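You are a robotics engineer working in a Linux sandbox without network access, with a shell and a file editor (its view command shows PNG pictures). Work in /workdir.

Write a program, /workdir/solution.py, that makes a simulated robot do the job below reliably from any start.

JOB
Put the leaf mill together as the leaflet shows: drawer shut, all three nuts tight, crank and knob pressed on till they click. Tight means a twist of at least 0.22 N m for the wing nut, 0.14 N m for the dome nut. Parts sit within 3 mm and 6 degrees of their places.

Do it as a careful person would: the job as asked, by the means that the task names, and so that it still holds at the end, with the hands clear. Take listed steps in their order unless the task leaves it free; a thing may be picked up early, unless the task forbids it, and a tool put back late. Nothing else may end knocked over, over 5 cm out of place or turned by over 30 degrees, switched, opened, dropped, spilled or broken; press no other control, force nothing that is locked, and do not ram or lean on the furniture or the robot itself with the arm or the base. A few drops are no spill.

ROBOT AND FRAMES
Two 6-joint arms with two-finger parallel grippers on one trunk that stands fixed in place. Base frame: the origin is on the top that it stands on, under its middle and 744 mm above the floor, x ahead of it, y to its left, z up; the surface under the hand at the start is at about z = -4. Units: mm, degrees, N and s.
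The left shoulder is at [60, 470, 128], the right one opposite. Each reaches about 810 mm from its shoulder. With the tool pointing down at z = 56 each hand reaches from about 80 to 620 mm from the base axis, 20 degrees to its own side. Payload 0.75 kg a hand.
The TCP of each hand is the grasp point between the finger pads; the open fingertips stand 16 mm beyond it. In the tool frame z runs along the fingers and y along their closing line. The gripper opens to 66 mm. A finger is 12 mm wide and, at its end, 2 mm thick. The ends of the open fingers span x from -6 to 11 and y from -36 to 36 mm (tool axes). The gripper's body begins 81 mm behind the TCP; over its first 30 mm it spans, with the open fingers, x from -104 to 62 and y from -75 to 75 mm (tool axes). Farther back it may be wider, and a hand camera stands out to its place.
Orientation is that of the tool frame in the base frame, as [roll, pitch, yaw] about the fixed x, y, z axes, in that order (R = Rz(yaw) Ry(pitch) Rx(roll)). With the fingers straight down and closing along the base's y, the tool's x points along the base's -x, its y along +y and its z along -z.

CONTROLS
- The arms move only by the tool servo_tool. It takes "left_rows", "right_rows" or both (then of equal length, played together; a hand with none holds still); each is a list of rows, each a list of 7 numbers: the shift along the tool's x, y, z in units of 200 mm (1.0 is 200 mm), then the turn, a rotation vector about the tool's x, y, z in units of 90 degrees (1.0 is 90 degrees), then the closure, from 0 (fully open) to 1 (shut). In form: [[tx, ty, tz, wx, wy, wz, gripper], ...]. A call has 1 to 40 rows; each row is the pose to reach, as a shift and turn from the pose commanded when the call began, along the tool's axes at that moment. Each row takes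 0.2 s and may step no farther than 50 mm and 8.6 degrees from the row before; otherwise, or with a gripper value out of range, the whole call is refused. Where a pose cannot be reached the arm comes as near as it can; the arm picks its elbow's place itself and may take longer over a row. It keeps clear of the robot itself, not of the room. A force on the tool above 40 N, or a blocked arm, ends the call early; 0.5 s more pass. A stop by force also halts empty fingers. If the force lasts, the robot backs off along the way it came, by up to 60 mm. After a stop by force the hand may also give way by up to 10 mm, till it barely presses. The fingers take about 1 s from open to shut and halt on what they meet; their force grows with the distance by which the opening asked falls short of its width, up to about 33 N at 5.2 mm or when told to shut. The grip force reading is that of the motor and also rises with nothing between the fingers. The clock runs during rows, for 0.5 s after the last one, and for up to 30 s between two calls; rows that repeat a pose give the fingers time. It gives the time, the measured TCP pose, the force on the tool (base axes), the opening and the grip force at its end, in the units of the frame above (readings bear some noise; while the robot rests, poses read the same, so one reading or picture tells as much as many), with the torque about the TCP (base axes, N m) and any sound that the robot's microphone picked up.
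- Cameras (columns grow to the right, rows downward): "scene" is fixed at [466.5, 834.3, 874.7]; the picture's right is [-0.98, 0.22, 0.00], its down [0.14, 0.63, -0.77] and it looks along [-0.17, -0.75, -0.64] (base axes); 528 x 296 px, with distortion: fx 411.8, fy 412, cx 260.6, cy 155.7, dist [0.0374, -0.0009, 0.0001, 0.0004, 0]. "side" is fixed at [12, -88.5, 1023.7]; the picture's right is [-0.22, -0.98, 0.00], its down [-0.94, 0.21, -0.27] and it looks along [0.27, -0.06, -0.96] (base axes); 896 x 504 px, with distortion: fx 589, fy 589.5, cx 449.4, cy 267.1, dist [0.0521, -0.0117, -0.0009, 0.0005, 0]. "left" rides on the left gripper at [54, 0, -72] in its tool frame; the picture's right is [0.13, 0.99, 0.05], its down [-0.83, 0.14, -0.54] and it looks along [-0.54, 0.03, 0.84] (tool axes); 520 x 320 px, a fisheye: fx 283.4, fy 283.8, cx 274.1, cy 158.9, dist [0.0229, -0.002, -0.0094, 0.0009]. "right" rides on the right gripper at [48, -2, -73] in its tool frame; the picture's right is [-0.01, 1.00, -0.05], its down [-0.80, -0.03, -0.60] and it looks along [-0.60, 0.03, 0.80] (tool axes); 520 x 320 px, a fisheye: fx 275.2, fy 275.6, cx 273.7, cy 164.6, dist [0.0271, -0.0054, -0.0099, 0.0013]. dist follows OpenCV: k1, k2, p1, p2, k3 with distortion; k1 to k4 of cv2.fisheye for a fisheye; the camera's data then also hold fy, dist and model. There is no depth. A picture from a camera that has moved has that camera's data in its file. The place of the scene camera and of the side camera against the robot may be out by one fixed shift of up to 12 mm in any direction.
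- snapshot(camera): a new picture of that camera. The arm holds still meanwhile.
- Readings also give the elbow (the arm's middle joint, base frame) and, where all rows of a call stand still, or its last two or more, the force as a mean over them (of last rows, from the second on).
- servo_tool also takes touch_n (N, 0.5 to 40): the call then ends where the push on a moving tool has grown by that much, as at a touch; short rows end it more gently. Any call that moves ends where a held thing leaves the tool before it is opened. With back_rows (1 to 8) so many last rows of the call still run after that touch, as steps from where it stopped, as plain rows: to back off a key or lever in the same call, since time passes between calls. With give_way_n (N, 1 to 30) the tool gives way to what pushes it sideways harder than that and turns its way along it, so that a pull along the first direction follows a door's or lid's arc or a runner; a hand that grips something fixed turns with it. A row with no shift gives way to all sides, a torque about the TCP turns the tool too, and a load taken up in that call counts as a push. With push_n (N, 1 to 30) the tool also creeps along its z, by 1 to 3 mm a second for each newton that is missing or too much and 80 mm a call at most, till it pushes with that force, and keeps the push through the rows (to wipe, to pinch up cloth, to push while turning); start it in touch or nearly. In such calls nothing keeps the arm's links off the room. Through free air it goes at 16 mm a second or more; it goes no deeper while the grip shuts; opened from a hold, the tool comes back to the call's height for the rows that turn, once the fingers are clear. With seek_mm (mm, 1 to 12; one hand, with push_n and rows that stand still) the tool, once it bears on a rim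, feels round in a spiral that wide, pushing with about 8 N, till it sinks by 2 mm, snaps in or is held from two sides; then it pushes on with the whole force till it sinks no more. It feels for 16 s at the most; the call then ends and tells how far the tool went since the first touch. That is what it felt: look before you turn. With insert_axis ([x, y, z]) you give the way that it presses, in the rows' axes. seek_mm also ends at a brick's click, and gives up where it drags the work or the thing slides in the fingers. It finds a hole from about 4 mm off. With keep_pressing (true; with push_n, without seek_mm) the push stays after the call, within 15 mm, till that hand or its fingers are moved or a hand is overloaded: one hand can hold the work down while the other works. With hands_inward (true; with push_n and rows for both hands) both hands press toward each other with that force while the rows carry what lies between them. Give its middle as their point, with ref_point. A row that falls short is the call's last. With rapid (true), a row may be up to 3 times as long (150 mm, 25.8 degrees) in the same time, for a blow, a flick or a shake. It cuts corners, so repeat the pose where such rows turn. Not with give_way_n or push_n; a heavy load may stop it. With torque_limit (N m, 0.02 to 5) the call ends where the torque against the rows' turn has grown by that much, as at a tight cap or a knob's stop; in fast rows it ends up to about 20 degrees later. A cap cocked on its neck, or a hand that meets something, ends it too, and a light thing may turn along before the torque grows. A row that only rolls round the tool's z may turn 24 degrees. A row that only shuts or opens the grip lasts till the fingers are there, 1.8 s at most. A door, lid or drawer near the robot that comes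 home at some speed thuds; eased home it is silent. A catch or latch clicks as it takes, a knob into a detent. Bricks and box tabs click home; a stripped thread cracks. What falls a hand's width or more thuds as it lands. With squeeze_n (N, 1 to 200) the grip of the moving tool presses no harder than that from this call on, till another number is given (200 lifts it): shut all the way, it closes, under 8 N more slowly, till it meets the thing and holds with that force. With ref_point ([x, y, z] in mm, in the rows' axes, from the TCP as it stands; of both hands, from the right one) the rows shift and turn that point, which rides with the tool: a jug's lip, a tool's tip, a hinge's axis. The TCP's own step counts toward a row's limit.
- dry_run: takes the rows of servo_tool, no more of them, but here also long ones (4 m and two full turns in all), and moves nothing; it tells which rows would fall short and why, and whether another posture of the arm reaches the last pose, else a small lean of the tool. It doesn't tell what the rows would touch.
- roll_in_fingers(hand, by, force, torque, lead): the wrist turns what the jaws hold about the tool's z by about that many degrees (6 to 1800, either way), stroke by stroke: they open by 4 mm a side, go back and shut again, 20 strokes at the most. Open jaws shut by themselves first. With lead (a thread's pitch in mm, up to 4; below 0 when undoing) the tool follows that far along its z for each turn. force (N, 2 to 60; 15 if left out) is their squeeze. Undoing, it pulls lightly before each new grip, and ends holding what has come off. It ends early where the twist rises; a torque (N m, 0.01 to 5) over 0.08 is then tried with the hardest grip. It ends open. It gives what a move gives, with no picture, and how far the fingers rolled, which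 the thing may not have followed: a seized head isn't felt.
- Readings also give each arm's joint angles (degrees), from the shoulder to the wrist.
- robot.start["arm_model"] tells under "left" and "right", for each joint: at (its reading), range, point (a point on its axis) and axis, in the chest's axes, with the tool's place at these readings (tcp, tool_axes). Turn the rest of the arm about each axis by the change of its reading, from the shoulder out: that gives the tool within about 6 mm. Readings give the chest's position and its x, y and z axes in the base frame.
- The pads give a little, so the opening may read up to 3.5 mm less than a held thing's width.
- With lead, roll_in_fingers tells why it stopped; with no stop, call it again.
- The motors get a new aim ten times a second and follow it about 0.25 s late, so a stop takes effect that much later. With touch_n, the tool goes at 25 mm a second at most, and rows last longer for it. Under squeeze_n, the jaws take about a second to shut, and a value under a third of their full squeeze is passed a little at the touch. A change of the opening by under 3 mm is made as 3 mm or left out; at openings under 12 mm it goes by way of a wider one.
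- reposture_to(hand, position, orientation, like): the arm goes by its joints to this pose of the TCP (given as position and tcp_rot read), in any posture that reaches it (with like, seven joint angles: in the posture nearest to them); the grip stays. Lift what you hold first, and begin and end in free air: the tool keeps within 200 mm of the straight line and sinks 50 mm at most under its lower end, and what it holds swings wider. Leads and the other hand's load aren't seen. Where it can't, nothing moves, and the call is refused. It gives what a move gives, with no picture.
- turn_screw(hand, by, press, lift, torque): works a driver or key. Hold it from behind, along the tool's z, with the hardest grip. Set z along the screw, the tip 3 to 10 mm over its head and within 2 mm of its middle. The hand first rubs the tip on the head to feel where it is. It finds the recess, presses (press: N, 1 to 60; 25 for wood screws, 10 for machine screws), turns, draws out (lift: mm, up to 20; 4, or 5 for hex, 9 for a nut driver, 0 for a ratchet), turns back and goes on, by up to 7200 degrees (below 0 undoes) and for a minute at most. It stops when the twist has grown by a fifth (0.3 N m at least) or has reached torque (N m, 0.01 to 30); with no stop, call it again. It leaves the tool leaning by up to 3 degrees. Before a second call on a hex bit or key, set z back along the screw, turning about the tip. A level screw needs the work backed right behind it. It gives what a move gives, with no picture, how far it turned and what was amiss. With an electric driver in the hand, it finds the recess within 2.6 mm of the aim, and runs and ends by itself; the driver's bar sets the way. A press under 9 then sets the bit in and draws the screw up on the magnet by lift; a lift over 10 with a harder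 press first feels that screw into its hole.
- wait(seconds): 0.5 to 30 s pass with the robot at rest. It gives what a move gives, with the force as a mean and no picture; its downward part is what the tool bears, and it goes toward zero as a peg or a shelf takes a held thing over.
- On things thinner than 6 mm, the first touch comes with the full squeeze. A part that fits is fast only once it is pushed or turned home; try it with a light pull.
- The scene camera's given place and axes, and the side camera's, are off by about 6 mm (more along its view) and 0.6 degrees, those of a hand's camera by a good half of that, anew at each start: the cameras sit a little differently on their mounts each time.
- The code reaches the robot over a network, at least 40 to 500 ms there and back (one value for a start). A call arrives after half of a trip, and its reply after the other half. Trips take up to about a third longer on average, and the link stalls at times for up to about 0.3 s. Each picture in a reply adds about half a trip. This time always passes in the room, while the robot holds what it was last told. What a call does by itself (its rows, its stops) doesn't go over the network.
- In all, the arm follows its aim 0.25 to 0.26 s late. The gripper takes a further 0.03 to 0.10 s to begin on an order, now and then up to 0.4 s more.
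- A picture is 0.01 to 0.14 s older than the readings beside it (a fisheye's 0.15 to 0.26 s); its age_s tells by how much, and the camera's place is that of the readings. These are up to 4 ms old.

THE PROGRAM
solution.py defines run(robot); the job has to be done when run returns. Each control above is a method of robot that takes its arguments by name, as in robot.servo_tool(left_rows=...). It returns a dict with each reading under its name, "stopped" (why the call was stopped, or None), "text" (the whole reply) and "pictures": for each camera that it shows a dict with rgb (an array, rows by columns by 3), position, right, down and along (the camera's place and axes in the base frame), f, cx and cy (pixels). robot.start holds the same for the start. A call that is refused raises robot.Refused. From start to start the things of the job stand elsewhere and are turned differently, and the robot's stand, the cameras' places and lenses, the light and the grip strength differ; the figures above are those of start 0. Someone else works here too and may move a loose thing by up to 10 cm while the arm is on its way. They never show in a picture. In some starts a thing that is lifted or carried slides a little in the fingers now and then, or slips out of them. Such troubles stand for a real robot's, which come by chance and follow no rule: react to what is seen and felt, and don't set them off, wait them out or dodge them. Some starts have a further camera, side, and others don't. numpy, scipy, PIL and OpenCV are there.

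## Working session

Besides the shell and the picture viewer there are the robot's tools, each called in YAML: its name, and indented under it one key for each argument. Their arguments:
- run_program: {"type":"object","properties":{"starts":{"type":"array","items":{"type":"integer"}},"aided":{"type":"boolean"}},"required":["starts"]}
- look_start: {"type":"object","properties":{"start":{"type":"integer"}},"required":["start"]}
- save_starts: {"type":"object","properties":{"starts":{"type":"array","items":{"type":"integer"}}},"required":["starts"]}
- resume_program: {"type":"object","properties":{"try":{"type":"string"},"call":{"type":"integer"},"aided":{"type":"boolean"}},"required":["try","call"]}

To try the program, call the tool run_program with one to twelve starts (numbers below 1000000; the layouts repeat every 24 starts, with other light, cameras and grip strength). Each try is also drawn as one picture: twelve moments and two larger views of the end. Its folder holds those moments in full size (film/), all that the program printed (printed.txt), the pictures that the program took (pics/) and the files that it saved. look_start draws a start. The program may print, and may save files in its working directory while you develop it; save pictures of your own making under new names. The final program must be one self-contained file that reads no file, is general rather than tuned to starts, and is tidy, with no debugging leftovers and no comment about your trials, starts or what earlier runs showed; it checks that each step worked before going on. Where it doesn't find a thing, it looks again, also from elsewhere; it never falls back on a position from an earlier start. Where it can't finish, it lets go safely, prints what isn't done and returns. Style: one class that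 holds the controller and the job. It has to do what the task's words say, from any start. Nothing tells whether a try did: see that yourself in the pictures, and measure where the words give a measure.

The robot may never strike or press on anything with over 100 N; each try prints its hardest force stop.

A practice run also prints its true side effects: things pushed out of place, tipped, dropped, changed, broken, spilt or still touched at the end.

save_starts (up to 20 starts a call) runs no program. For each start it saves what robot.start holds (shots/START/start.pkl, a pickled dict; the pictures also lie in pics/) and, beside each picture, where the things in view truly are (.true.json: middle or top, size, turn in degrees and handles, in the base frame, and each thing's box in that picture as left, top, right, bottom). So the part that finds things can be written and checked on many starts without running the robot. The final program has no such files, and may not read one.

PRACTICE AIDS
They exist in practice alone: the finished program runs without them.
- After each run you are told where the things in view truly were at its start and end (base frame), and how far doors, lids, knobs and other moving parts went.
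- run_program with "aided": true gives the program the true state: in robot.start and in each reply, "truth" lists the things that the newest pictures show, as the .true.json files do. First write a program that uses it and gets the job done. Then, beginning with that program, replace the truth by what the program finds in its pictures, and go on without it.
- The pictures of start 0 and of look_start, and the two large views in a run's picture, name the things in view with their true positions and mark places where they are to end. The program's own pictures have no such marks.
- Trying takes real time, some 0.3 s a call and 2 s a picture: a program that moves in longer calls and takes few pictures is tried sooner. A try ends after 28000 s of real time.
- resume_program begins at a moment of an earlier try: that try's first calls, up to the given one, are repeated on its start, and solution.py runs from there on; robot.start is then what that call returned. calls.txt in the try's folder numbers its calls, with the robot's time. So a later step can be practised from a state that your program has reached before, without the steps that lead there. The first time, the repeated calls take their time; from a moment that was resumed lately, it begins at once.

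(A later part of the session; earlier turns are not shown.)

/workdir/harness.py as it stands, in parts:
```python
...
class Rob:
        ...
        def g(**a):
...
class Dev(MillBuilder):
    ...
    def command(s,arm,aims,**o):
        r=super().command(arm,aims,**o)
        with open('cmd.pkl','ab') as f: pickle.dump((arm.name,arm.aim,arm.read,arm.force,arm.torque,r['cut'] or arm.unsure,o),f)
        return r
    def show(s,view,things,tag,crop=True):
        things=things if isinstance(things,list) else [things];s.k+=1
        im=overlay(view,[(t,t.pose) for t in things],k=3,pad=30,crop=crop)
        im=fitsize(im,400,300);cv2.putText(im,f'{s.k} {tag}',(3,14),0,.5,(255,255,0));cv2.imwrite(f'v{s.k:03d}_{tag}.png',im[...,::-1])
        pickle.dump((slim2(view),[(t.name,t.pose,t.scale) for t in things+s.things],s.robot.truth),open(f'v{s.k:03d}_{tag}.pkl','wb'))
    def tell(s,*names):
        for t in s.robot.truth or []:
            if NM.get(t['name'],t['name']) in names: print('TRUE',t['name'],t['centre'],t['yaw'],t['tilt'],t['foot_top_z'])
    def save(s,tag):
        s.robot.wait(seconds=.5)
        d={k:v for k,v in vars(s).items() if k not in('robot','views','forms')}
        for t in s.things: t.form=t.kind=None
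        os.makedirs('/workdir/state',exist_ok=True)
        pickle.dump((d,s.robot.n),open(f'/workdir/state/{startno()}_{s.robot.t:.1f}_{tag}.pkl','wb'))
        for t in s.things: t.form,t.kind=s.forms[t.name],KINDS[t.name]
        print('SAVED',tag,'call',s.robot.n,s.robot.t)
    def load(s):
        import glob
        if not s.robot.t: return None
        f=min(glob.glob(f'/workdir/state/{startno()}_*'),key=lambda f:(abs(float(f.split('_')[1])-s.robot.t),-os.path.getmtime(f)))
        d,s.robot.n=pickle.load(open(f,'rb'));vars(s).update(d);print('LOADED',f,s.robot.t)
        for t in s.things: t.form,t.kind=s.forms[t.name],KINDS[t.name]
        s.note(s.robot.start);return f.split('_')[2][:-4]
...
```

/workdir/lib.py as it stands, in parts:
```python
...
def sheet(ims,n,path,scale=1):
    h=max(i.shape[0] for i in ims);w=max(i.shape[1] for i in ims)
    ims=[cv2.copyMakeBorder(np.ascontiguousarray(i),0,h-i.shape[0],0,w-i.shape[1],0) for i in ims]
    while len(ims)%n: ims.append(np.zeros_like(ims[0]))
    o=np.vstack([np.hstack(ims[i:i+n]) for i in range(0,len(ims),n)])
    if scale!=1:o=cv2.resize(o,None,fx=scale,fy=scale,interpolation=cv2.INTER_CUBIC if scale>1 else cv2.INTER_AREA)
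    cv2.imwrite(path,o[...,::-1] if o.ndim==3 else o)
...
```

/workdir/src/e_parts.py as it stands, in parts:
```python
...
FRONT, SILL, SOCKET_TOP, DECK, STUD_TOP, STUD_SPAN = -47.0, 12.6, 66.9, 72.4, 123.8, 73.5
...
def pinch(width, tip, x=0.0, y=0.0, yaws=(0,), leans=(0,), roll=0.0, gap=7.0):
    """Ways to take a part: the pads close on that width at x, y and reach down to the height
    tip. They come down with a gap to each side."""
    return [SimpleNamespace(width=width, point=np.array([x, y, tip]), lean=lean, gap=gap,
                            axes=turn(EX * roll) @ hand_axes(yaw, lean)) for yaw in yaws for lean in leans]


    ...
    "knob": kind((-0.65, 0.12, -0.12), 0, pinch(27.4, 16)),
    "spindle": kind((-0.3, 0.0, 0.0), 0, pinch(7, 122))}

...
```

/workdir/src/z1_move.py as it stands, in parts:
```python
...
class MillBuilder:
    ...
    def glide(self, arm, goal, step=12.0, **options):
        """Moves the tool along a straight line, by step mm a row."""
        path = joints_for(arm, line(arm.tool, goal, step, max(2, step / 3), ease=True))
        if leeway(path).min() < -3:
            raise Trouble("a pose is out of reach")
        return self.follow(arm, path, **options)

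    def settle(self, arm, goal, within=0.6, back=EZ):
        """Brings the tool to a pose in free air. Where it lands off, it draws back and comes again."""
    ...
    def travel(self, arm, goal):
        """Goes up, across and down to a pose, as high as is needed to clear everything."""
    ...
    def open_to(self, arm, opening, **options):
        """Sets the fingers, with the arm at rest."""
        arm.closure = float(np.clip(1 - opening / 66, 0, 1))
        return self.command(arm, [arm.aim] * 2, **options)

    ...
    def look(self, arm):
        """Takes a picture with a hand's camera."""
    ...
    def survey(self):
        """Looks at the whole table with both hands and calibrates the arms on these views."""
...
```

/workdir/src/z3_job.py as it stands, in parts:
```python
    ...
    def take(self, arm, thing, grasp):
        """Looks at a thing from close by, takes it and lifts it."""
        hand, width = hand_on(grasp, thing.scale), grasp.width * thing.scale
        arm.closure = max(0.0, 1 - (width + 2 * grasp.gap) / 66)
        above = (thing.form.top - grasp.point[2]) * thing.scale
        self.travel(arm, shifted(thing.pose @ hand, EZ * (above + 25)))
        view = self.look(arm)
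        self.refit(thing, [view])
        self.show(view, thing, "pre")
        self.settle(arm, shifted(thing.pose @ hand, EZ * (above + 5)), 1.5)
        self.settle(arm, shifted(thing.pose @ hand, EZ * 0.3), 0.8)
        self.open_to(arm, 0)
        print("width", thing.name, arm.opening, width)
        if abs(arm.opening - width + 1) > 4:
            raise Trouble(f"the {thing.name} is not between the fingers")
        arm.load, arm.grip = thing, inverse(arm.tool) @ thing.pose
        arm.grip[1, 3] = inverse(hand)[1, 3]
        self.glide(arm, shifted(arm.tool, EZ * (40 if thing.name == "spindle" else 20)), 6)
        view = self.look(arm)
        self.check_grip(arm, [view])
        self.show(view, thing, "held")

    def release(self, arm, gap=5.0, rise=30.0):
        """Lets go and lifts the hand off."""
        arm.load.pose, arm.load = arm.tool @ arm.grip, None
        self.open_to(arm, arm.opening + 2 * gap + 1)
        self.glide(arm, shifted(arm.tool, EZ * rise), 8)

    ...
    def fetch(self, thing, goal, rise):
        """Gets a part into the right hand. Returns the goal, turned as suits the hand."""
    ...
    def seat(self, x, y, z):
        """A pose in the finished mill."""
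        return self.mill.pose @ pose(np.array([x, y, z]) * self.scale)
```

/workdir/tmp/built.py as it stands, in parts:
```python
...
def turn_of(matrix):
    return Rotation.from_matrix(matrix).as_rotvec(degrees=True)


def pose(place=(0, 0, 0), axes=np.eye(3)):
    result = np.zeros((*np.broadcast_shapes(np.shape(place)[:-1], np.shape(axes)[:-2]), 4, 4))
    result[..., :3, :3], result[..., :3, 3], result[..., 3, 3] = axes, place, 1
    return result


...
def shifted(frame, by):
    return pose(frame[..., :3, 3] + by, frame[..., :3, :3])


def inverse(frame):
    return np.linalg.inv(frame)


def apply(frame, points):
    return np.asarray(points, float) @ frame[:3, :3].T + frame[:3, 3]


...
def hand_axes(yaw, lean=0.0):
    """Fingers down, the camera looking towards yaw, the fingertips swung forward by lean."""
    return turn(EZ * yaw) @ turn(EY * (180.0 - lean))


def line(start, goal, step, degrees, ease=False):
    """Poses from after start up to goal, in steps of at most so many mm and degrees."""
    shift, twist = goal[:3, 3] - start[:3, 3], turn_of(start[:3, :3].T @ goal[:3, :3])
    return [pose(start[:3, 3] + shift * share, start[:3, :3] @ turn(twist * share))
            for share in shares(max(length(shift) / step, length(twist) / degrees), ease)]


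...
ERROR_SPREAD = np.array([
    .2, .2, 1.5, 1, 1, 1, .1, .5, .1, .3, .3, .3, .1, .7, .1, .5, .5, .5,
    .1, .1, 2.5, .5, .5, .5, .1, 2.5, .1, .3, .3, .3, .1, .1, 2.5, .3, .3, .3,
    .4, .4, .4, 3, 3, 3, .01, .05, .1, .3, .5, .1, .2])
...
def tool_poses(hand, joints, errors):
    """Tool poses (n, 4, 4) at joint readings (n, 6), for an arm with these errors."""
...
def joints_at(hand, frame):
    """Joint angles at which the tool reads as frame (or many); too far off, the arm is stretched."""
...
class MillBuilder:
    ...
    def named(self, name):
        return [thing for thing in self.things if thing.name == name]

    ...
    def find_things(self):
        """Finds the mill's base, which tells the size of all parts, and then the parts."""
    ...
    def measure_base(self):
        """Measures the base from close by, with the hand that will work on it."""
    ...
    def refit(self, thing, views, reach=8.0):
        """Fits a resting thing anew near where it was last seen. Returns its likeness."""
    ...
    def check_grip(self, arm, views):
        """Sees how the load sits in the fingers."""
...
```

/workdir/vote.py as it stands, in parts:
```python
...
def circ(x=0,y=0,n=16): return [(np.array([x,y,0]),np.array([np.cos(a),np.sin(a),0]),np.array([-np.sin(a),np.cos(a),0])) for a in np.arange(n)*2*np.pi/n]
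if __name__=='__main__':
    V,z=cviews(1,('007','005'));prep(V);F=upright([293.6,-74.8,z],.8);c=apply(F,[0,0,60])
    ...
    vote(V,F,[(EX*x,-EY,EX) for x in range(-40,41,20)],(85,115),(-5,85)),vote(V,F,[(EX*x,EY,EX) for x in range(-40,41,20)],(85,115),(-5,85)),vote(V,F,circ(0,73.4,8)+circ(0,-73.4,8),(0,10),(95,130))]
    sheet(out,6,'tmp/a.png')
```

```bash
cd /workdir && python3 - <<'E'
import re
p='src/e_parts.py';s=open(p).read()
s=s.replace('pinch(7, 122)','pinch(7, 85)');open(p,'w').write(s)
p='src/z3_job.py';s=open(p).read()
s=s.replace('''        self.refit(thing, [view])
        self.show(view, thing, "pre")''','''        if thing.name == "spindle":
            block = self.named("peg block")[0]
            self.refit(block, [view])
            thing.pose = pose(block.pose[:3, 3] + EZ * 4.5 * self.scale, thing.pose[:3, :3])
        else:
            self.refit(thing, [view])
        self.show(view, thing, "pre")''');open(p,'w').write(s)
E
cat > solution.py <<'E'
import sys; sys.path.insert(0,'/workdir')
from harness import *
def off(m,goal):
    a=m.right;d=inverse(goal)@a.tool@a.grip;print('   off',d[:3,3]@goal[:3,:3].T,turn_of(d[:3,:3]))
def push(m,a,f,n=10,way=-EZ,**o):
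    r=m.command(a,[a.aim]*n,push_n=f,insert_axis=(way@a.aim[:3,:3]).tolist(),**o);a.unsure=True;a.aim=pose(a.read[:3,3],a.aim[:3,:3]);return r
def run(robot):
    sys.stdout=open('log.txt','w',buffering=1)
    m=Dev(Rob(robot));tag=m.load();a=m.right
    try:
        if not tag:
            print('cal',m.survey(),m.table);m.find_things();m.measure_base();m.save('found')
        S=m.scale
        t=m.named('drawer')[0];g=m.fetch(t,m.seat(FRONT-80.5-8,0,SILL+1.5),40)
        m.travel(a,shifted(g@inverse(a.grip),EZ*20));v=m.look(a);m.check_grip(a,[v]);m.show(v,[t,m.mill],'hover')
        m.settle(a,g@inverse(a.grip));off(m,g)
        for x in(14,30,55):
            g2=g@pose(EX*x);m.glide(a,g2@inverse(a.grip),4,learn=False);off(m,g2)
        m.release(a,4,60);v=m.look(a);m.show(v,[t,m.mill],'rel');m.tell('drawer')
        ax=m.mill.pose[:3,:3]@hand_axes(0,15);x0=apply(inverse(m.mill.pose),t.pose[:3,3])[0]/S;tip=m.seat(x0-21,0,SILL+17)[:3,3];a.closure=.5
        T=pose(tip-ax@PAD,ax);m.travel(a,shifted(T,EZ*40));m.settle(a,T,1.5);m.open_to(a,0)
        d=(FRONT-x0)*S
        for x in(d-10,d-2,d+4): m.glide(a,shifted(T,m.mill.pose[:3,0]*x),4,learn=False);print('  tip',apply(inverse(m.mill.pose)@a.tool,PAD)/S-EX*(FRONT-21))
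        push(m,a,6,way=m.mill.pose[:3,0]);print('  tip',apply(inverse(m.mill.pose)@a.tool,PAD)/S-EX*(FRONT-21))
        m.robot.wait(seconds=1)
        m.open_to(a,30);m.glide(a,shifted(a.tool,EZ*60-EX*15));t.pose=m.seat(FRONT,0,SILL);v=m.look(a);m.show(v,[t],'shut');m.tell('drawer');m.save('drawer')
        for n,entry,z in(('foot bearing',67,58.7),('spindle',82,62.4)):
            t=m.named(n)[0];g=m.fetch(t,m.seat(0,0,entry),30)
            m.travel(a,shifted(g@inverse(a.grip),EZ*15));v=m.look(a);m.show(v,[t,m.mill],'hover')
            m.settle(a,shifted(g@inverse(a.grip),EZ*3));off(m,g)
            m.glide(a,shifted(g@inverse(a.grip),EZ*-3),2,learn=False);off(m,g)
            push(m,a,12,2,seek_mm=3);off(m,g)
            m.robot.wait(seconds=1)
            m.release(a,4,80);v=m.look(a);m.show(v,[t],'rel');m.tell(n);m.save(n)
    except Exception: traceback.print_exc(file=sys.stdout)
E
rm state/*
```

```text
(no output)
```

run_program:
  starts: [0,1,2,3,4,6]
  aided: true

```text
start 0: the program ran to its end; ended at 236 s after 99 calls; force stops 1, the hardest at 41 N; side effects: mill drawer is still touched; picture: runs/012_start0/film.png
truly, at the start (base frame, mm): powder drawer middle [238.0, 19.0, 18.0], turned -107.0 degrees; foot bearing middle [217.0, -342.0, 8.0], turned -85.0 degrees; spindle middle [562.0, -411.0, 71.0], turned -37.0 degrees; cone burr middle [330.0, -315.0, 9.0], turned -87.0 degrees; ring burr middle [299.0, -501.0, 10.0], turned -97.0 degrees; spacer middle [309.0, 192.0, 10.0], turned -84.0 degrees; spacer middle [304.0, 134.0, 10.0], turned -126.0 degrees; clamp plate middle [472.0, -94.0, 12.0], turned 67.0 degrees; copper hopper middle [429.0, 93.0, 24.0], turned -77.0 degrees; bearing bar middle [383.0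, -300.0, 4.0], turned -106.0 degrees; flanged bush middle [188.0, -257.0, 3.0], turned -118.0 degrees; nylon collar middle [197.0, -169.0, 2.0], turned -99.0 degrees; wing nut middle [349.0, 131.0, 6.0], turned -80.0 degrees; wing nut middle [399.0, 193.0, 6.0], turned -73.0 degrees; crank middle [453.0, -365.0, 12.0], turned -118.0 degrees; dome nut middle [281.0, -381.0, 6.0], turned -93.0 degrees
truly, at the end (base frame, mm): powder drawer middle [247.0, -127.0, 63.0], turned -92.0 degrees; foot bearing middle [217.0, -342.0, 8.0], turned -85.0 degrees; spindle middle [562.0, -411.0, 71.0], turned -37.0 degrees; cone burr middle [330.0, -315.0, 9.0], turned -87.0 degrees; ring burr middle [299.0, -501.0, 10.0], turned -97.0 degrees; spacer middle [309.0, 192.0, 10.0], turned -84.0 degrees; spacer middle [304.0, 134.0, 10.0], turned -126.0 degrees; clamp plate middle [472.0, -94.0, 12.0], turned 67.0 degrees; copper hopper middle [429.0, 93.0, 24.0], turned -77.0 degrees; bearing bar middle [383.0, -300.0, 4.0], turned -106.0 degrees; flanged bush middle [188.0, -257.0, 3.0], turned -118.0 degrees; nylon collar middle [197.0, -169.0, 2.0], turned -99.0 degrees; wing nut middle [349.0, 131.0, 6.0], turned -80.0 degrees; wing nut middle [399.0, 193.0, 6.0], turned -73.0 degrees; crank middle [453.0, -365.0, 12.0], turned -118.0 degrees; dome nut middle [281.0, -381.0, 6.0], turned -93.0 degrees

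start 1: the program ran to its end; ended at 301 s after 133 calls; force stops 2, the hardest at 40 N; side effects: mill drawer is still touched; picture: runs/012_start1/film.png
truly, at the start (base frame, mm): powder drawer middle [151.0, 63.0, 21.0], turned -111.0 degrees; foot bearing middle [215.0, -62.0, 10.0], turned -82.0 degrees; spindle middle [488.0, -363.0, 75.0], turned 43.0 degrees; cone burr middle [121.0, -228.0, 11.0], turned -126.0 degrees; ring burr middle [186.0, -364.0, 12.0], turned -53.0 degrees; spacer middle [123.0, 204.0, 12.0], turned -63.0 degrees; spacer middle [223.0, 296.0, 12.0], turned -64.0 degrees; clamp plate middle [400.0, -21.0, 16.0], turned 90.0 degrees; copper hopper middle [412.0, 207.0, 27.0], turned -103.0 degrees; bearing bar middle [380.0, -259.0, 6.0], turned -116.0 degrees; flanged bush middle [278.0, 206.0, 6.0], turned -118.0 degrees; nylon collar middle [265.0, -196.0, 5.0], turned -103.0 degrees; wing nut middle [193.0, -159.0, 9.0], turned 69.0 degrees; wing nut middle [425.0, 107.0, 9.0], turned -99.0 degrees; crank middle [441.0, -206.0, 14.0], turned -59.0 degrees; dome nut middle [221.0, -294.0, 9.0], turned -104.0 degrees
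truly, at the end (base frame, mm): powder drawer middle [185.0, -63.0, 32.0], turned -100.0 degrees; foot bearing middle [238.0, -62.0, 10.0], turned -67.0 degrees; spindle middle [488.0, -363.0, 75.0], turned 43.0 degrees; cone burr middle [121.0, -228.0, 11.0], turned -126.0 degrees; ring burr middle [186.0, -364.0, 12.0], turned -53.0 degrees; spacer middle [123.0, 204.0, 12.0], turned -63.0 degrees; spacer middle [223.0, 296.0, 12.0], turned -64.0 degrees; clamp plate middle [400.0, -21.0, 16.0], turned 90.0 degrees; copper hopper middle [412.0, 207.0, 27.0], turned -103.0 degrees; bearing bar middle [380.0, -259.0, 6.0], turned -116.0 degrees; flanged bush middle [278.0, 206.0, 6.0], turned -118.0 degrees; nylon collar middle [265.0, -196.0, 5.0], turned -103.0 degrees; wing nut middle [193.0, -159.0, 9.0], turned 69.0 degrees; wing nut middle [425.0, 107.0, 9.0], turned -99.0 degrees; crank middle [441.0, -206.0, 14.0], turned -59.0 degrees; dome nut middle [221.0, -294.0, 9.0], turned -104.0 degrees

start 2: the program ran to its end; ended at 451 s after 188 calls; force stops 3, the hardest at 42 N; side effects: none; picture: runs/012_start2/film.png
truly, at the start (base frame, mm): powder drawer middle [393.0, 71.0, 13.0], turned 99.0 degrees; foot bearing middle [126.0, -193.0, 2.0], turned -74.0 degrees; spindle middle [494.0, -383.0, 66.0], turned 95.0 degrees; cone burr middle [221.0, -213.0, 3.0], turned -117.0 degrees; ring burr middle [215.0, -473.0, 4.0], turned -78.0 degrees; spacer middle [332.0, 249.0, 4.0], turned -129.0 degrees; spacer middle [297.0, 210.0, 4.0], turned -69.0 degrees; clamp plate middle [436.0, -87.0, 5.0], turned 75.0 degrees; copper hopper middle [203.0, 70.0, 18.0], turned -80.0 degrees; bearing bar middle [378.0, -280.0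, -2.0], turned -85.0 degrees; flanged bush middle [210.0, -345.0, -3.0], turned -81.0 degrees; nylon collar middle [281.0, 147.0, -4.0], turned -55.0 degrees; wing nut middle [316.0, -245.0, 0.0], turned -112.0 degrees; wing nut middle [374.0, 181.0, 0.0], turned -44.0 degrees; crank middle [448.0, -257.0, 6.0], turned -67.0 degrees; dome nut middle [265.0, -422.0, 0.0], turned -78.0 degrees
truly, at the end (base frame, mm): powder drawer middle [221.0, -109.0, 18.0], turned -78.0 degrees; foot bearing middle [324.0, -111.0, 61.0], turned -97.0 degrees; spindle middle [326.0, -108.0, 125.0], turned 147.0 degrees; cone burr middle [221.0, -213.0, 3.0], turned -117.0 degrees; ring burr middle [215.0, -473.0, 4.0], turned -78.0 degrees; spacer middle [332.0, 249.0, 4.0], turned -129.0 degrees; spacer middle [297.0, 210.0, 4.0], turned -69.0 degrees; clamp plate middle [436.0, -87.0, 5.0], turned 75.0 degrees; copper hopper middle [203.0, 70.0, 18.0], turned -80.0 degrees; bearing bar middle [378.0, -280.0, -2.0], turned -85.0 degrees; flanged bush middle [210.0, -345.0, -3.0], turned -81.0 degrees; nylon collar middle [281.0, 147.0, -4.0], turned -55.0 degrees; wing nut middle [316.0, -245.0, 0.0], turned -112.0 degrees; wing nut middle [374.0, 181.0, 0.0], turned -44.0 degrees; crank middle [448.0, -257.0, 6.0], turned -67.0 degrees; dome nut middle [265.0, -422.0, 0.0], turned -78.0 degrees

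start 3: the program ran to its end; ended at 217 s after 100 calls; force stops 1, the hardest at 47 N; side effects: mill drawer is still touched; picture: runs/012_start3/film.png
truly, at the start (base frame, mm): powder drawer middle [219.0, 47.0, 14.0], turned -101.0 degrees; foot bearing middle [205.0, -109.0, 3.0], turned -39.0 degrees; spindle middle [548.0, -376.0, 67.0], turned -7.0 degrees; cone burr middle [141.0, -309.0, 4.0], turned -76.0 degrees; ring burr middle [273.0, -397.0, 5.0], turned -125.0 degrees; spacer middle [336.0, 72.0, 5.0], turned -122.0 degrees; spacer middle [218.0, 228.0, 5.0], turned -122.0 degrees; clamp plate middle [470.0, -76.0, 6.0], turned -62.0 degrees; copper hopper middle [399.0, 137.0, 19.0], turned -64.0 degrees; bearing bar middle [435.0, -268.0, -1.0], turned -91.0 degrees; flanged bush middle [383.0, -296.0, -1.0], turned -75.0 degrees; nylon collar middle [305.0, 266.0, -3.0], turned -65.0 degrees; wing nut middle [382.0, -356.0, 2.0], turned 69.0 degrees; wing nut middle [406.0, 251.0, 2.0], turned -76.0 degrees; crank middle [492.0, -224.0, 7.0], turned -102.0 degrees; dome nut middle [376.0, -227.0, 1.0], turned -80.0 degrees
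truly, at the end (base frame, mm): powder drawer middle [243.0, -87.0, 59.0], turned -86.0 degrees; foot bearing middle [205.0, -109.0, 3.0], turned -39.0 degrees; spindle middle [548.0, -376.0, 67.0], turned -7.0 degrees; cone burr middle [141.0, -309.0, 4.0], turned -76.0 degrees; ring burr middle [273.0, -397.0, 5.0], turned -125.0 degrees; spacer middle [336.0, 72.0, 5.0], turned -122.0 degrees; spacer middle [218.0, 228.0, 5.0], turned -122.0 degrees; clamp plate middle [470.0, -76.0, 6.0], turned -62.0 degrees; copper hopper middle [399.0, 137.0, 19.0], turned -64.0 degrees; bearing bar middle [435.0, -268.0, -1.0], turned -91.0 degrees; flanged bush middle [383.0, -296.0, -1.0], turned -75.0 degrees; nylon collar middle [305.0, 266.0, -3.0], turned -65.0 degrees; wing nut middle [382.0, -356.0, 2.0], turned 69.0 degrees; wing nut middle [406.0, 251.0, 2.0], turned -76.0 degrees; crank middle [492.0, -224.0, 7.0], turned -102.0 degrees; dome nut middle [376.0, -227.0, 1.0], turned -80.0 degrees

start 4: the program ran to its end; ended at 405 s after 166 calls; force stops 3, the hardest at 43 N; side effects: the hand isn't clear of mill shaft; picture: runs/012_start4/film.png
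truly, at the start (base frame, mm): powder drawer middle [259.0, 21.0, 19.0], turned -95.0 degrees; foot bearing middle [240.0, -254.0, 8.0], turned -118.0 degrees; spindle middle [505.0, -469.0, 75.0], turned 105.0 degrees; cone burr middle [145.0, -230.0, 9.0], turned -41.0 degrees; ring burr middle [212.0, -445.0, 10.0], turned -101.0 degrees; spacer middle [160.0, 55.0, 10.0], turned -90.0 degrees; spacer middle [122.0, 176.0, 10.0], turned -108.0 degrees; clamp plate middle [454.0, -141.0, 11.0], turned 74.0 degrees; copper hopper middle [398.0, 52.0, 25.0], turned -101.0 degrees; bearing bar middle [358.0, -316.0, 4.0], turned -79.0 degrees; flanged bush middle [294.0, 178.0, 4.0], turned -91.0 degrees; nylon collar middle [237.0, -191.0, 2.0], turned -81.0 degrees; wing nut middle [239.0, -324.0, 7.0], turned -157.0 degrees; wing nut middle [330.0, 165.0, 7.0], turned -72.0 degrees; crank middle [469.0, -335.0, 12.0], turned -86.0 degrees; dome nut middle [310.0, -394.0, 6.0], turned -106.0 degrees
truly, at the end (base frame, mm): powder drawer middle [221.0, -138.0, 25.0], turned -82.0 degrees; foot bearing middle [327.0, -144.0, 69.0], turned 120.0 degrees; spindle middle [327.0, -144.0, 136.0], turned 162.0 degrees; cone burr middle [145.0, -230.0, 9.0], turned -41.0 degrees; ring burr middle [212.0, -445.0, 10.0], turned -101.0 degrees; spacer middle [160.0, 55.0, 10.0], turned -90.0 degrees; spacer middle [122.0, 176.0, 10.0], turned -108.0 degrees; clamp plate middle [454.0, -141.0, 11.0], turned 74.0 degrees; copper hopper middle [398.0, 52.0, 25.0], turned -101.0 degrees; bearing bar middle [358.0, -316.0, 4.0], turned -79.0 degrees; flanged bush middle [294.0, 178.0, 4.0], turned -91.0 degrees; nylon collar middle [237.0, -191.0, 2.0], turned -81.0 degrees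; wing nut middle [239.0, -324.0, 7.0], turned -157.0 degrees; wing nut middle [330.0, 165.0, 7.0], turned -72.0 degrees; crank middle [469.0, -335.0, 12.0], turned -86.0 degrees; dome nut middle [310.0, -394.0, 6.0], turned -106.0 degrees

start 6: the program ran to its end; ended at 366 s after 169 calls; force stops 0; side effects: the hand isn't clear of mill shaft; picture: runs/012_start6/film.png
truly, at the start (base frame, mm): powder drawer middle [218.0, 38.0, 17.0], turned -134.0 degrees; foot bearing middle [271.0, -301.0, 7.0], turned -112.0 degrees; spindle middle [571.0, -329.0, 71.0], turned 43.0 degrees; cone burr middle [191.0, -238.0, 7.0], turned -101.0 degrees; ring burr middle [201.0, -398.0, 8.0], turned -66.0 degrees; spacer middle [292.0, 237.0, 8.0], turned -78.0 degrees; spacer middle [336.0, 258.0, 8.0], turned -96.0 degrees; clamp plate middle [453.0, -82.0, 12.0], turned -79.0 degrees; copper hopper middle [444.0, 153.0, 23.0], turned -71.0 degrees; bearing bar middle [387.0, -287.0, 3.0], turned -85.0 degrees; flanged bush middle [233.0, -146.0, 2.0], turned -63.0 degrees; nylon collar middle [267.0, -244.0, 1.0], turned -65.0 degrees; wing nut middle [180.0, 144.0, 5.0], turned -58.0 degrees; wing nut middle [330.0, 143.0, 5.0], turned -97.0 degrees; crank middle [476.0, -271.0, 10.0], turned -103.0 degrees; dome nut middle [283.0, -414.0, 5.0], turned -98.0 degrees
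truly, at the end (base frame, mm): powder drawer middle [316.0, -84.0, 29.0], turned -89.0 degrees; foot bearing middle [338.0, -85.0, 65.0], turned -110.0 degrees; spindle middle [341.0, -84.0, 129.0], turned -175.0 degrees; cone burr middle [191.0, -238.0, 7.0], turned -101.0 degrees; ring burr middle [201.0, -398.0, 8.0], turned -66.0 degrees; spacer middle [292.0, 237.0, 8.0], turned -78.0 degrees; spacer middle [336.0, 258.0, 8.0], turned -96.0 degrees; clamp plate middle [453.0, -82.0, 12.0], turned -79.0 degrees; copper hopper middle [444.0, 153.0, 23.0], turned -71.0 degrees; bearing bar middle [387.0, -287.0, 3.0], turned -85.0 degrees; flanged bush middle [233.0, -146.0, 2.0], turned -63.0 degrees; nylon collar middle [267.0, -244.0, 1.0], turned -65.0 degrees; wing nut middle [180.0, 144.0, 5.0], turned -58.0 degrees; wing nut middle [330.0, 143.0, 5.0], turned -97.0 degrees; crank middle [476.0, -271.0, 10.0], turned -103.0 degrees; dome nut middle [283.0, -414.0, 5.0], turned -98.0 degrees
```

```bash
cd /workdir && for s in 0 3; do echo == $s; grep -v '^found' runs/012_start$s/log.txt | tail -19 | cut -c1-330|grep -v '^  File\|^    [a-z]*[.(]\|\^^'; done; echo == 6;  grep -v '^found' runs/012_start6/log.txt | sed -n '/SAVED found/,$p' | cut -c1-400
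```

```text
== 0
    settle [-4.01  1.86  1.88]
  #91 222s r 5  [208.7, 32.3, 37.2] [-179.8, 0.6, -104.3] F [-4.5, -2.6, 13.0] Tz -0.01 o 25.2 1.7 
  #92 223s r 2  [210.5, 32.5, 38.7] [-179.7, 0.7, -104.4] F [-1.8, -2.0, 16.5] Tz -0.03 o 13.6 32.7 
width drawer 13.6 11.09044159391963
  #93 225s r 7  [217.1, 25.9, 43.1] [-179.4, -0.9, -104.9] F [0.0, -1.1, -0.9] Tz 0.01 o 11.6 32.6 
grip drawer 0.48 [ 0.05 -0.95 -0.51] [ 2.17  0.75 -0.35]
  #95 230s r 20  [215.0, -123.4, 80.1] [178.9, 2.1, -88.6] F [-4.2, -0.8, 10.5] Tz -0.12 o 16.8 33.0 
  #96 231s r 1  [215.0, -123.4, 80.0] [178.9, 2.1, -88.6] F [-4.1, -1.1, 9.9] Tz -0.14 o 16.8 32.3 
grip drawer 0.32 [ 0.2   0.76 -0.24] [0.88 1.45 0.92]
  #98 234s r 7  [216.6, -121.8, 65.5] [178.7, 3.8, -89.0] F [-10.4, -3.2, 32.0] Tz -0.79 o 20.8 32.8 
    settle [ 1.28  4.83 13.4 ]
  #99 236s r 5  [216.6, -121.6, 65.2] [178.6, 4.2, -89.0] F [-1.1, 0.6, 5.8] Tz -0.08 o 21.0 32.7 ['stopped in row 5 (right hand): the force on the tool passed its limit at 41 N (the readings are from after the stop); the commanded pose is now the measured one']
Traceback (most recent call last):
lib.Trouble: the hand met something
== 3
width drawer 12.0 11.182756564017772
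  #93 205s r 7  [196.0, 56.6, 48.3] [179.2, 0.6, -99.5] F [0.2, -0.8, -2.6] Tz -0.03 o 11.8 32.8 
grip drawer 0.43 [-1.12 -0.9  -0.33] [ 2.27 -3.32 -0.45]
  #95 210s r 20  [210.1, -86.4, 81.2] [178.0, -0.6, -83.9] F [-3.9, -2.7, 9.7] Tz -0.18 o 16.2 32.8 
grip drawer 0.35 [-2.7   0.95 -0.15] [ 0.19 -4.61  0.29]
  #97 212s r 7  [210.1, -85.4, 65.6] [178.3, -4.7, -84.6] F [-8.3, -11.0, 21.1] Tz -0.34 o 20.2 33.2 
    settle [-0.85  2.01 14.13]
  #98 214s r 5  [209.4, -82.7, 64.6] [178.3, -4.5, -84.8] F [-11.4, -11.1, 29.1] Tz -0.52 o 20.3 32.5 
    settle [-1.52  4.7  13.09]
  #99 215s r 5  [209.7, -83.2, 64.2] [178.3, -4.6, -84.3] F [-12.4, -11.7, 33.0] Tz -0.54 o 20.4 32.6 
    settle [-1.22  4.19 12.7 ]
  #100 217s r 5  [209.7, -83.0, 64.5] [178.5, -4.9, -84.6] F [-1.2, -0.6, 5.9] Tz -0.05 o 20.3 32.9 ['stopped in row 5 (right hand): the force on the tool passed its limit at 47 N (the readings are from after the stop); the commanded pose is now the measured one']
Traceback (most recent call last):
lib.Trouble: the hand met something
== 6
SAVED found call 81 186.9
grasp drawer right 23.4445533212574
  #82 192s r 20  [207.6, 52.5, 89.2] [-178.5, -1.4, -133.5] F [-0.2, -0.4, 0.2] Tz -0.01 o 24.7 0.1 
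  #83 193s r 4  [208.0, 54.2, 74.8] [-178.6, -1.3, -133.5] F [0.1, -0.1, 1.0] Tz 0.0 o 24.7 0.0 
refit drawer 0.63 [-2.53  2.1   0.  ]
  #85 195s r 6  [205.1, 55.5, 56.4] [-178.6, -1.3, -133.3] F [0.9, 0.4, 1.3] Tz -0.03 o 24.7 0.0 
    settle [ 0.16 -0.35  1.99]
  #86 197s r 7  [202.2, 57.9, 34.5] [-179.0, -1.1, -133.0] F [-0.5, 1.0, 6.4] Tz 0.02 o 25.1 0.2 
    settle [-2.93  2.31  4.72]
  #87 199s r 5  [201.6, 58.9, 34.3] [-179.3, -1.0, -132.9] F [-2.4, -0.8, 8.3] Tz 0.0 o 25.1 1.0 
    settle [-3.54  3.3   4.56]
  #88 200s r 5  [201.2, 59.4, 34.0] [-179.0, -1.0, -132.8] F [-1.5, 4.8, 12.1] Tz -0.04 o 25.5 1.7 
    settle [-3.97  3.8   4.25]
  #89 202s r 5  [204.2, 56.5, 35.1] [-178.9, -1.2, -133.1] F [-0.9, 3.2, 15.0] Tz -0.02 o 25.1 1.4 
    settle [-0.89  0.92  5.28]
  #90 203s r 5  [202.6, 58.0, 34.2] [-179.1, -0.8, -133.1] F [-1.8, 4.4, 15.6] Tz -0.01 o 25.5 1.4 
    settle [-2.53  2.42  4.45]
  #91 205s r 5  [203.7, 57.2, 34.8] [-178.7, -1.2, -133.0] F [-1.8, 0.4, 15.3] Tz -0.01 o 25.1 0.9 
  #92 206s r 2  [202.4, 58.3, 35.1] [-178.9, -0.9, -133.1] F [-1.3, 5.4, 17.7] Tz 0.0 o 11.8 32.8 
width drawer 11.8 11.225569456769838
  #93 208s r 7  [205.8, 53.7, 41.5] [-178.2, -2.4, -133.2] F [-0.9, -0.2, -2.1] Tz 0.05 o 11.8 32.9 
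grip drawer 0.53 [ 0.59 -1.03 -0.6 ] [ 2.03  0.75 -0.38]
  #95 213s r 20  [209.9, -96.4, 65.4] [176.8, -1.9, -89.3] F [-0.6, 1.1, 0.8] Tz 0.02 o 11.8 33.2 
  #96 214s r 1  [209.9, -96.4, 65.4] [176.8, -1.9, -89.3] F [-0.2, 0.0, 1.0] Tz 0.04 o 11.8 32.9 
grip drawer 0.53 [-0.18  0.11 -0.05] [-0.12 -0.23  0.15]
  #98 216s r 6  [209.7, -92.3, 49.7] [177.5, -1.7, -89.2] F [-0.8, -2.5, 3.2] Tz -0.1 o 11.8 33.1 
    settle [ 2.39 -2.57 -0.82]
  #99 217s r 5  [207.2, -89.7, 49.6] [177.6, -0.6, -88.5] F [-0.1, -0.3, 2.4] Tz -0.08 o 11.8 32.7 
    settle [-0.15  0.02 -0.77]
   off [-0.05  0.15 -0.78] [ 0.17 -0.13  0.03]
  #100 219s r 7  [218.1, -89.8, 49.6] [177.5, -0.6, -88.4] F [-1.9, -2.3, 2.4] Tz -0.08 o 11.8 32.8 
   off [-3.01 -0.32 -0.86] [ 0.15 -0.08  0.13]
  #101 222s r 8  [234.6, -89.9, 49.7] [177.4, -0.6, -88.2] F [-2.7, -3.3, 2.3] Tz -0.03 o 11.8 33.4 
   off [-2.26 -0.83 -0.86] [ 0.11 -0.05  0.33]
  #102 224s r 10  [259.0, -87.9, 49.5] [177.4, -0.7, -88.1] F [-2.7, -2.7, 3.6] Tz -0.03 o 11.8 32.7 
   off [-2.49  0.44 -1.18] [-0.03 -0.15  0.44]
  #103 226s r 2  [258.8, -87.8, 49.4] [177.3, -0.7, -88.1] F [0.1, -0.1, 0.6] Tz -0.01 o 20.9 0.1 
  #104 229s r 11  [258.5, -87.2, 103.7] [177.0, -1.1, -88.1] F [-0.2, 0.7, -2.0] Tz 0.01 o 20.9 0.1 
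TRUE powder drawer [283.0, -85.0, 29.0] -89.0 3 [4.0, 54.0]
  #106 234s r 20  [241.0, -93.3, 77.5] [-177.9, 15.0, -177.9] F [0.5, 0.2, 0.2] Tz -0.03 o 32.7 0.1 
  #107 235s r 2  [241.0, -93.3, 77.3] [-177.9, 15.0, -177.9] F [0.3, -0.2, 1.2] Tz -0.04 o 32.7 0.0 
  #108 237s r 9  [241.2, -94.1, 38.4] [-177.8, 15.0, -178.4] F [0.0, 0.2, 1.5] Tz -0.01 o 32.7 0.1 
    settle [-0.14 -0.09  0.89]
  #109 238s r 2  [241.3, -94.3, 37.7] [-177.8, 15.0, -178.5] F [-0.8, -0.3, 1.5] Tz 0.0 o 16.0 32.8 
  #110 241s r 10  [252.5, -91.9, 38.4] [-177.7, 14.1, -178.0] F [-7.9, -7.5, 7.4] Tz -0.05 o 16.0 33.1 
  tip [-24.3    1.84  30.51]
  #111 244s r 9  [270.5, -92.0, 39.2] [-177.7, 14.9, -177.6] F [-2.7, -2.5, 3.9] Tz -0.03 o 16.0 33.1 
  tip [-5.72  1.36 31.3 ]
  #112 245s r 6  [271.8, -91.6, 39.2] [-177.8, 14.5, -177.3] F [-5.6, -6.1, 8.0] Tz -0.04 o 16.0 33.1 
  tip [-4.44  1.74 31.33]
  #113 248s r 10 {'push_n': 6, 'insert_axis': [-0.9665684499493556, 0.005378667913192469, 0.2563522995627766]} [272.2, -91.6, 39.2] [-177.6, 14.5, -177.3] F [-6.9, -9.3, 8.3] Tz 0.0 o 16.0 33.1 
  tip [-4.04  1.68 31.3 ]
  #114 250s r wait {'seconds': 1} [272.2, -91.5, 39.3] [-177.6, 14.5, -177.3] F [-6.9, -8.0, 7.9] Tz -0.02 o 16.0 33.3 
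  #115 252s r 2  [272.0, -91.6, 39.2] [-177.6, 14.4, -177.3] F [-0.4, 0.2, -0.3] Tz 0.02 o 30.0 0.1 
  #116 254s r 9  [265.8, -89.0, 92.3] [-177.2, 14.0, -177.0] F [0.7, 0.9, -2.2] Tz 0.04 o 30.0 0.0 
TRUE powder drawer [316.0, -84.0, 29.0] -89.0 0 [7.0, 51.0]
  #118 256s r wait {'seconds': 0.5} [265.8, -89.0, 92.3] [-177.2, 14.0, -177.0] F [1.1, -0.2, -1.4] Tz 0.06 o 30.0 0.1 
SAVED drawer call 118 255.6
grasp foot bearing right 23.846379134609002
  #119 260s r 17  [279.0, -304.6, 62.5] [-179.7, -1.3, -134.9] F [0.2, 0.0, 1.0] Tz 0.05 o 27.0 0.1 
refit foot bearing 0.79 [-0.86  0.54  0.  ]
  #121 262s r 7  [277.1, -302.7, 41.3] [-179.8, -1.8, -134.9] F [0.1, 0.0, 1.2] Tz -0.02 o 27.0 0.2 
    settle [ 1.4  -0.27  3.66]
  #122 264s r 5  [275.7, -303.3, 38.8] [-179.7, -1.5, -135.0] F [0.4, 0.1, 1.2] Tz -0.02 o 27.0 0.1 
    settle [-0.02 -0.85  1.17]
  #123 265s r 5  [275.1, -303.5, 25.6] [-179.7, -1.8, -135.4] F [0.0, 0.1, 1.0] Tz 0.04 o 27.0 0.1 
    settle [-0.69 -0.98  1.88]
  #124 267s r 5  [276.9, -303.0, 24.0] [-179.9, -1.9, -134.9] F [-0.5, 0.1, 1.2] Tz 0.0 o 27.0 0.1 
    settle [ 1.13 -0.49  0.25]
  #125 268s r 5  [274.9, -302.6, 22.9] [-179.7, -1.7, -134.9] F [0.2, 0.3, 0.6] Tz -0.01 o 27.0 0.1 
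    settle [-0.93 -0.05 -0.83]
  #126 270s r 5  [277.3, -302.9, 24.0] [-179.8, -1.2, -135.0] F [0.0, 0.2, 1.4] Tz 0.03 o 27.0 0.0 
    settle [ 1.53 -0.39  0.32]
  #127 272s r 5  [274.8, -303.3, 22.9] [-179.6, -1.8, -134.8] F [-0.2, -1.0, 1.2] Tz -0.02 o 27.0 0.0 
    settle [-1.03 -0.74 -0.84]
  #128 273s r 5  [276.3, -301.5, 23.2] [-179.8, -1.8, -135.4] F [-0.6, -0.6, 0.8] Tz 0.01 o 27.0 0.1 
  #129 274s r 2  [276.2, -301.6, 22.7] [-179.8, -1.7, -135.4] F [-0.2, -0.7, 3.0] Tz -0.01 o 16.3 32.7 
width foot bearing 16.3 16.689342201215336
  #130 276s r 7  [275.5, -300.9, 45.0] [-179.7, -1.5, -135.6] F [0.1, 0.0, -2.7] Tz 0.0 o 16.3 33.3 
grip foot bearing 0.48 [ 0.24 -0.06 -0.01] [ 0.27 -0.34  0.  ]
  #132 281s r 20  [345.0, -83.2, 98.6] [-179.8, -2.6, -133.6] F [-0.5, 0.3, 1.0] Tz 0.0 o 16.3 33.3 
  #133 282s r 3  [344.8, -83.7, 94.1] [-179.8, -2.6, -133.6] F [0.7, -0.6, 1.6] Tz -0.02 o 16.3 33.1 
  #135 284s r 4  [345.6, -85.3, 87.9] [-179.7, -2.4, -133.8] F [2.0, 3.2, 0.3] Tz 0.01 o 16.3 33.4 
    settle [-0.12  1.32 -2.87]
  #136 286s r 5  [345.7, -87.2, 88.2] [-179.5, -2.4, -133.8] F [-0.2, 0.9, 1.1] Tz -0.04 o 16.3 33.3 
    settle [-0.   -0.57 -2.59]
  #137 287s r 5  [345.8, -86.1, 88.7] [-179.6, -2.2, -133.8] F [-0.2, -0.6, 0.0] Tz -0.02 o 16.3 32.6 
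    settle [ 0.09  0.52 -2.06]
  #138 289s r 5  [345.7, -86.0, 88.5] [-179.6, -2.2, -133.8] F [-0.1, 0.8, 0.4] Tz 0.01 o 16.3 32.8 
    settle [-0.02  0.62 -2.26]
  #139 290s r 5  [346.2, -86.6, 89.3] [-179.5, -2.2, -134.1] F [0.1, 0.5, -0.5] Tz -0.03 o 16.3 33.0 
    settle [ 0.5   0.02 -1.46]
  #140 292s r 5  [345.4, -86.0, 90.6] [-179.8, -2.2, -133.9] F [0.3, 0.8, 0.2] Tz 0.0 o 16.3 32.8 
   off [-0.39  0.63  2.86] [ 0.18  0.07 -0.01]
  #141 294s r 6  [345.6, -85.6, 86.9] [-179.8, -2.1, -133.9] F [-2.2, -2.0, 5.4] Tz -0.02 o 16.3 32.9 
   off [-0.17  1.11 -0.84] [ 0.18 -0.03 -0.01]
  #142 300s r 2 {'push_n': 12, 'insert_axis': [-0.024701810384294535, 0.005446120856730584, 0.9996800289736643], 'seek_mm': 3} [345.3, -86.1, 79.6] [-179.5, -1.2, -134.0] F [0.9, 1.2, 5.7] Tz -0.01 o 16.3 32.9 ['the right tool went since the first touch: [-0.4, -0.3, -7.1]', 'stopped in row 2 (right hand): it sank and bears again, or is held from two sides; the commanded pose is now the measured o
   off [-0.1   0.95 -8.15] [-0.11 -0.92 -0.12]
  #143 302s r wait {'seconds': 1} [345.3, -86.1, 79.6] [-179.5, -1.2, -134.0] F [0.8, 1.2, 5.8] Tz -0.03 o 16.3 32.6 
  #144 303s r 2  [345.7, -86.0, 79.6] [-179.4, -1.1, -134.0] F [0.8, 1.8, 1.4] Tz -0.02 o 25.1 0.2 
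  #145 307s r 14  [344.4, -81.9, 158.9] [-179.6, 0.0, -133.9] F [1.6, 0.9, -2.0] Tz -0.01 o 25.1 0.0 
TRUE foot bearing [338.0, -85.0, 65.0] -110.0 0 [53.0, 77.0]
  #147 308s r wait {'seconds': 0.5} [344.4, -81.9, 158.9] [-179.6, 0.0, -133.9] F [-0.6, -0.1, -1.5] Tz 0.01 o 25.1 0.0 
SAVED foot bearing call 147 308.0
grasp spindle right 15.700278195200312
  #148 313s r 20  [547.7, -274.2, 183.6] [-179.4, -0.6, 108.8] F [-0.9, -0.1, 0.1] Tz 0.01 o 21.3 0.0 
  #149 315s r 8  [575.3, -332.7, 181.6] [-179.3, -0.5, 82.9] F [-5.2, -1.1, -1.8] Tz 0.0 o 21.3 0.0 
refit peg block 0.58 [0.33 0.12 0.  ]
  #151 317s r 6  [574.1, -333.3, 157.3] [-178.6, 0.0, 82.9] F [7.0, 2.5, 1.6] Tz 0.0 o 21.3 0.1 
    settle [ 2.41  0.21 -5.18]
  #152 319s r 5  [572.9, -333.3, 162.1] [-178.7, 0.8, 83.0] F [5.9, 1.9, 1.8] Tz -0.01 o 21.3 0.0 
    settle [ 1.19  0.2  -0.42]
  #153 322s r 11  [571.0, -334.4, 99.2] [-178.7, 0.7, 82.7] F [-0.6, 0.6, 0.9] Tz -0.01 o 21.3 0.0 
    settle [-0.4  -0.54  0.08]
  #154 323s r 2  [571.3, -334.3, 98.9] [-178.8, 0.7, 82.7] F [0.8, 1.0, 2.1] Tz -0.01 o 6.5 33.7 
width spindle 6.5 6.953892583839722
  #155 326s r 10  [571.2, -333.7, 136.7] [-178.7, 0.6, 82.7] F [-2.4, -0.4, -2.3] Tz -0.03 o 6.5 33.0 
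grip spindle 0.5 [-0.48 -0.16 -0.  ] [-0.01 -0.07  0.  ]
  #157 330s r 20  [423.7, -135.5, 193.7] [-178.4, -0.8, -174.3] F [2.9, 4.1, 0.5] Tz -0.03 o 6.5 33.0 
  #158 333s r 10  [344.9, -87.8, 191.1] [-178.7, -1.5, -133.6] F [1.6, 2.7, -0.8] Tz 0.0 o 6.5 33.3 
  #160 335s r 5  [344.1, -87.7, 178.6] [-178.8, -1.7, -133.6] F [0.2, 1.6, 1.0] Tz 0.02 o 6.5 33.1 
    settle [-0.61 -1.2   1.66]
  #161 336s r 5  [343.6, -86.9, 181.1] [-179.4, -1.7, -133.5] F [-0.3, 0.9, 0.8] Tz 0.01 o 6.5 33.4 
    settle [-1.1  -0.45  4.17]
  #162 338s r 5  [344.8, -86.4, 176.7] [-179.6, -1.9, -133.7] F [1.1, 1.7, 0.8] Tz 0.01 o 6.5 32.8 
    settle [ 0.1   0.1  -0.24]
   off [0.06 0.28 2.75] [ 0.08 -0.06 -0.06]
  #163 340s r 6  [344.5, -86.6, 170.8] [-179.5, -2.0, -133.7] F [3.2, 2.0, 1.1] Tz -0.01 o 6.5 33.0 
   off [-0.25 -0.09 -3.15] [-0.02  0.04 -0.05]
  #164 358s r 2 {'push_n': 12, 'insert_axis': [-0.02933945432138854, 0.008577016167467056, 0.9995327064252507], 'seek_mm': 3} [346.0, -84.9, 154.0] [-179.6, -0.1, -133.7] F [1.7, 2.0, 12.0] Tz 0.07 o 6.5 33.1 ['the right tool went since the first touch: [1.3, 1.6, -1.3]']
   off [  3.35   4.41 -19.79] [ 0.1  -1.85 -0.08]
  #165 360s r wait {'seconds': 1} [346.0, -84.9, 154.0] [-179.6, -0.1, -133.8] F [2.2, 2.9, 12.0] Tz 0.03 o 6.5 32.6 
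  #166 362s r 2  [346.4, -84.7, 153.9] [-179.5, 0.0, -133.8] F [1.0, 0.8, 0.2] Tz -0.02 o 15.6 0.1 
  #167 365s r 14  [344.0, -86.1, 222.0] [-179.4, -0.1, -133.7] F [-1.6, -3.0, -1.4] Tz -0.01 o 15.6 0.1 
TRUE spindle [341.0, -84.0, 129.0] -175.0 3 [57.0, 201.0]
  #169 366s r wait {'seconds': 0.5} [344.0, -86.1, 222.0] [-179.4, -0.1, -133.7] F [-1.5, -4.2, -2.5] Tz 0.01 o 15.6 0.1 
SAVED spindle call 169 366.1
```

```bash
cd /workdir && cat > t_k.py <<'E'
from lib import *
def jac(h,q):
    T=tool_poses(h,np.vstack([q,q+np.eye(6)*1e-3]),0*ERROR_SPREAD)
    return np.c_[(T[1:,:3,3]-T[0,:3,3])/1000, np.radians(turn_of(T[1:,:3,:3]@T[0,:3,:3].T))].T/np.radians(1e-3)
def rd(f):
    L=[];f=open(f,'rb')
    while True:
        try:L.append(pickle.load(f))
        except EOFError:return L
if __name__=='__main__':
  ims=[]
  for s in (2,4,6):
    L=[l for l in rd(f'runs/012_start{s}/cmd.pkl') if l[0]=='right' and not l[5] and not l[6]]
    E=np.array([joints_at('right',l[1])-joints_at('right',l[2]) for l in L]);T=np.array([-jac('right',joints_at('right',l[2])).T@np.r_[l[3],l[4]] for l in L])
    for j in range(6):
        im=np.full((260,260,3),255,np.uint8);sx=np.abs(T[:,j]).max()*1.05;sy=3 if j!=4 else 5
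        cv2.line(im,(130,0),(130,260),(200,200,200));cv2.line(im,(0,130),(260,130),(200,200,200))
        for i,(t,e) in enumerate(zip(T[:,j],E[:,j])): cv2.circle(im,(int(130+130*t/sx),int(130-130*e/sy)),2,(int(255*i/len(T)),0,255-int(255*i/len(T))),-1)
        cv2.putText(im,f's{s} J{j+1} +-{sx:.2f}Nm +-{sy}deg',(3,12),0,.4,(0,0,0));ims.append(im)
  sheet(ims,6,'tmp/a.png')
E
python3 t_k.py
```

```text
(no output)
```

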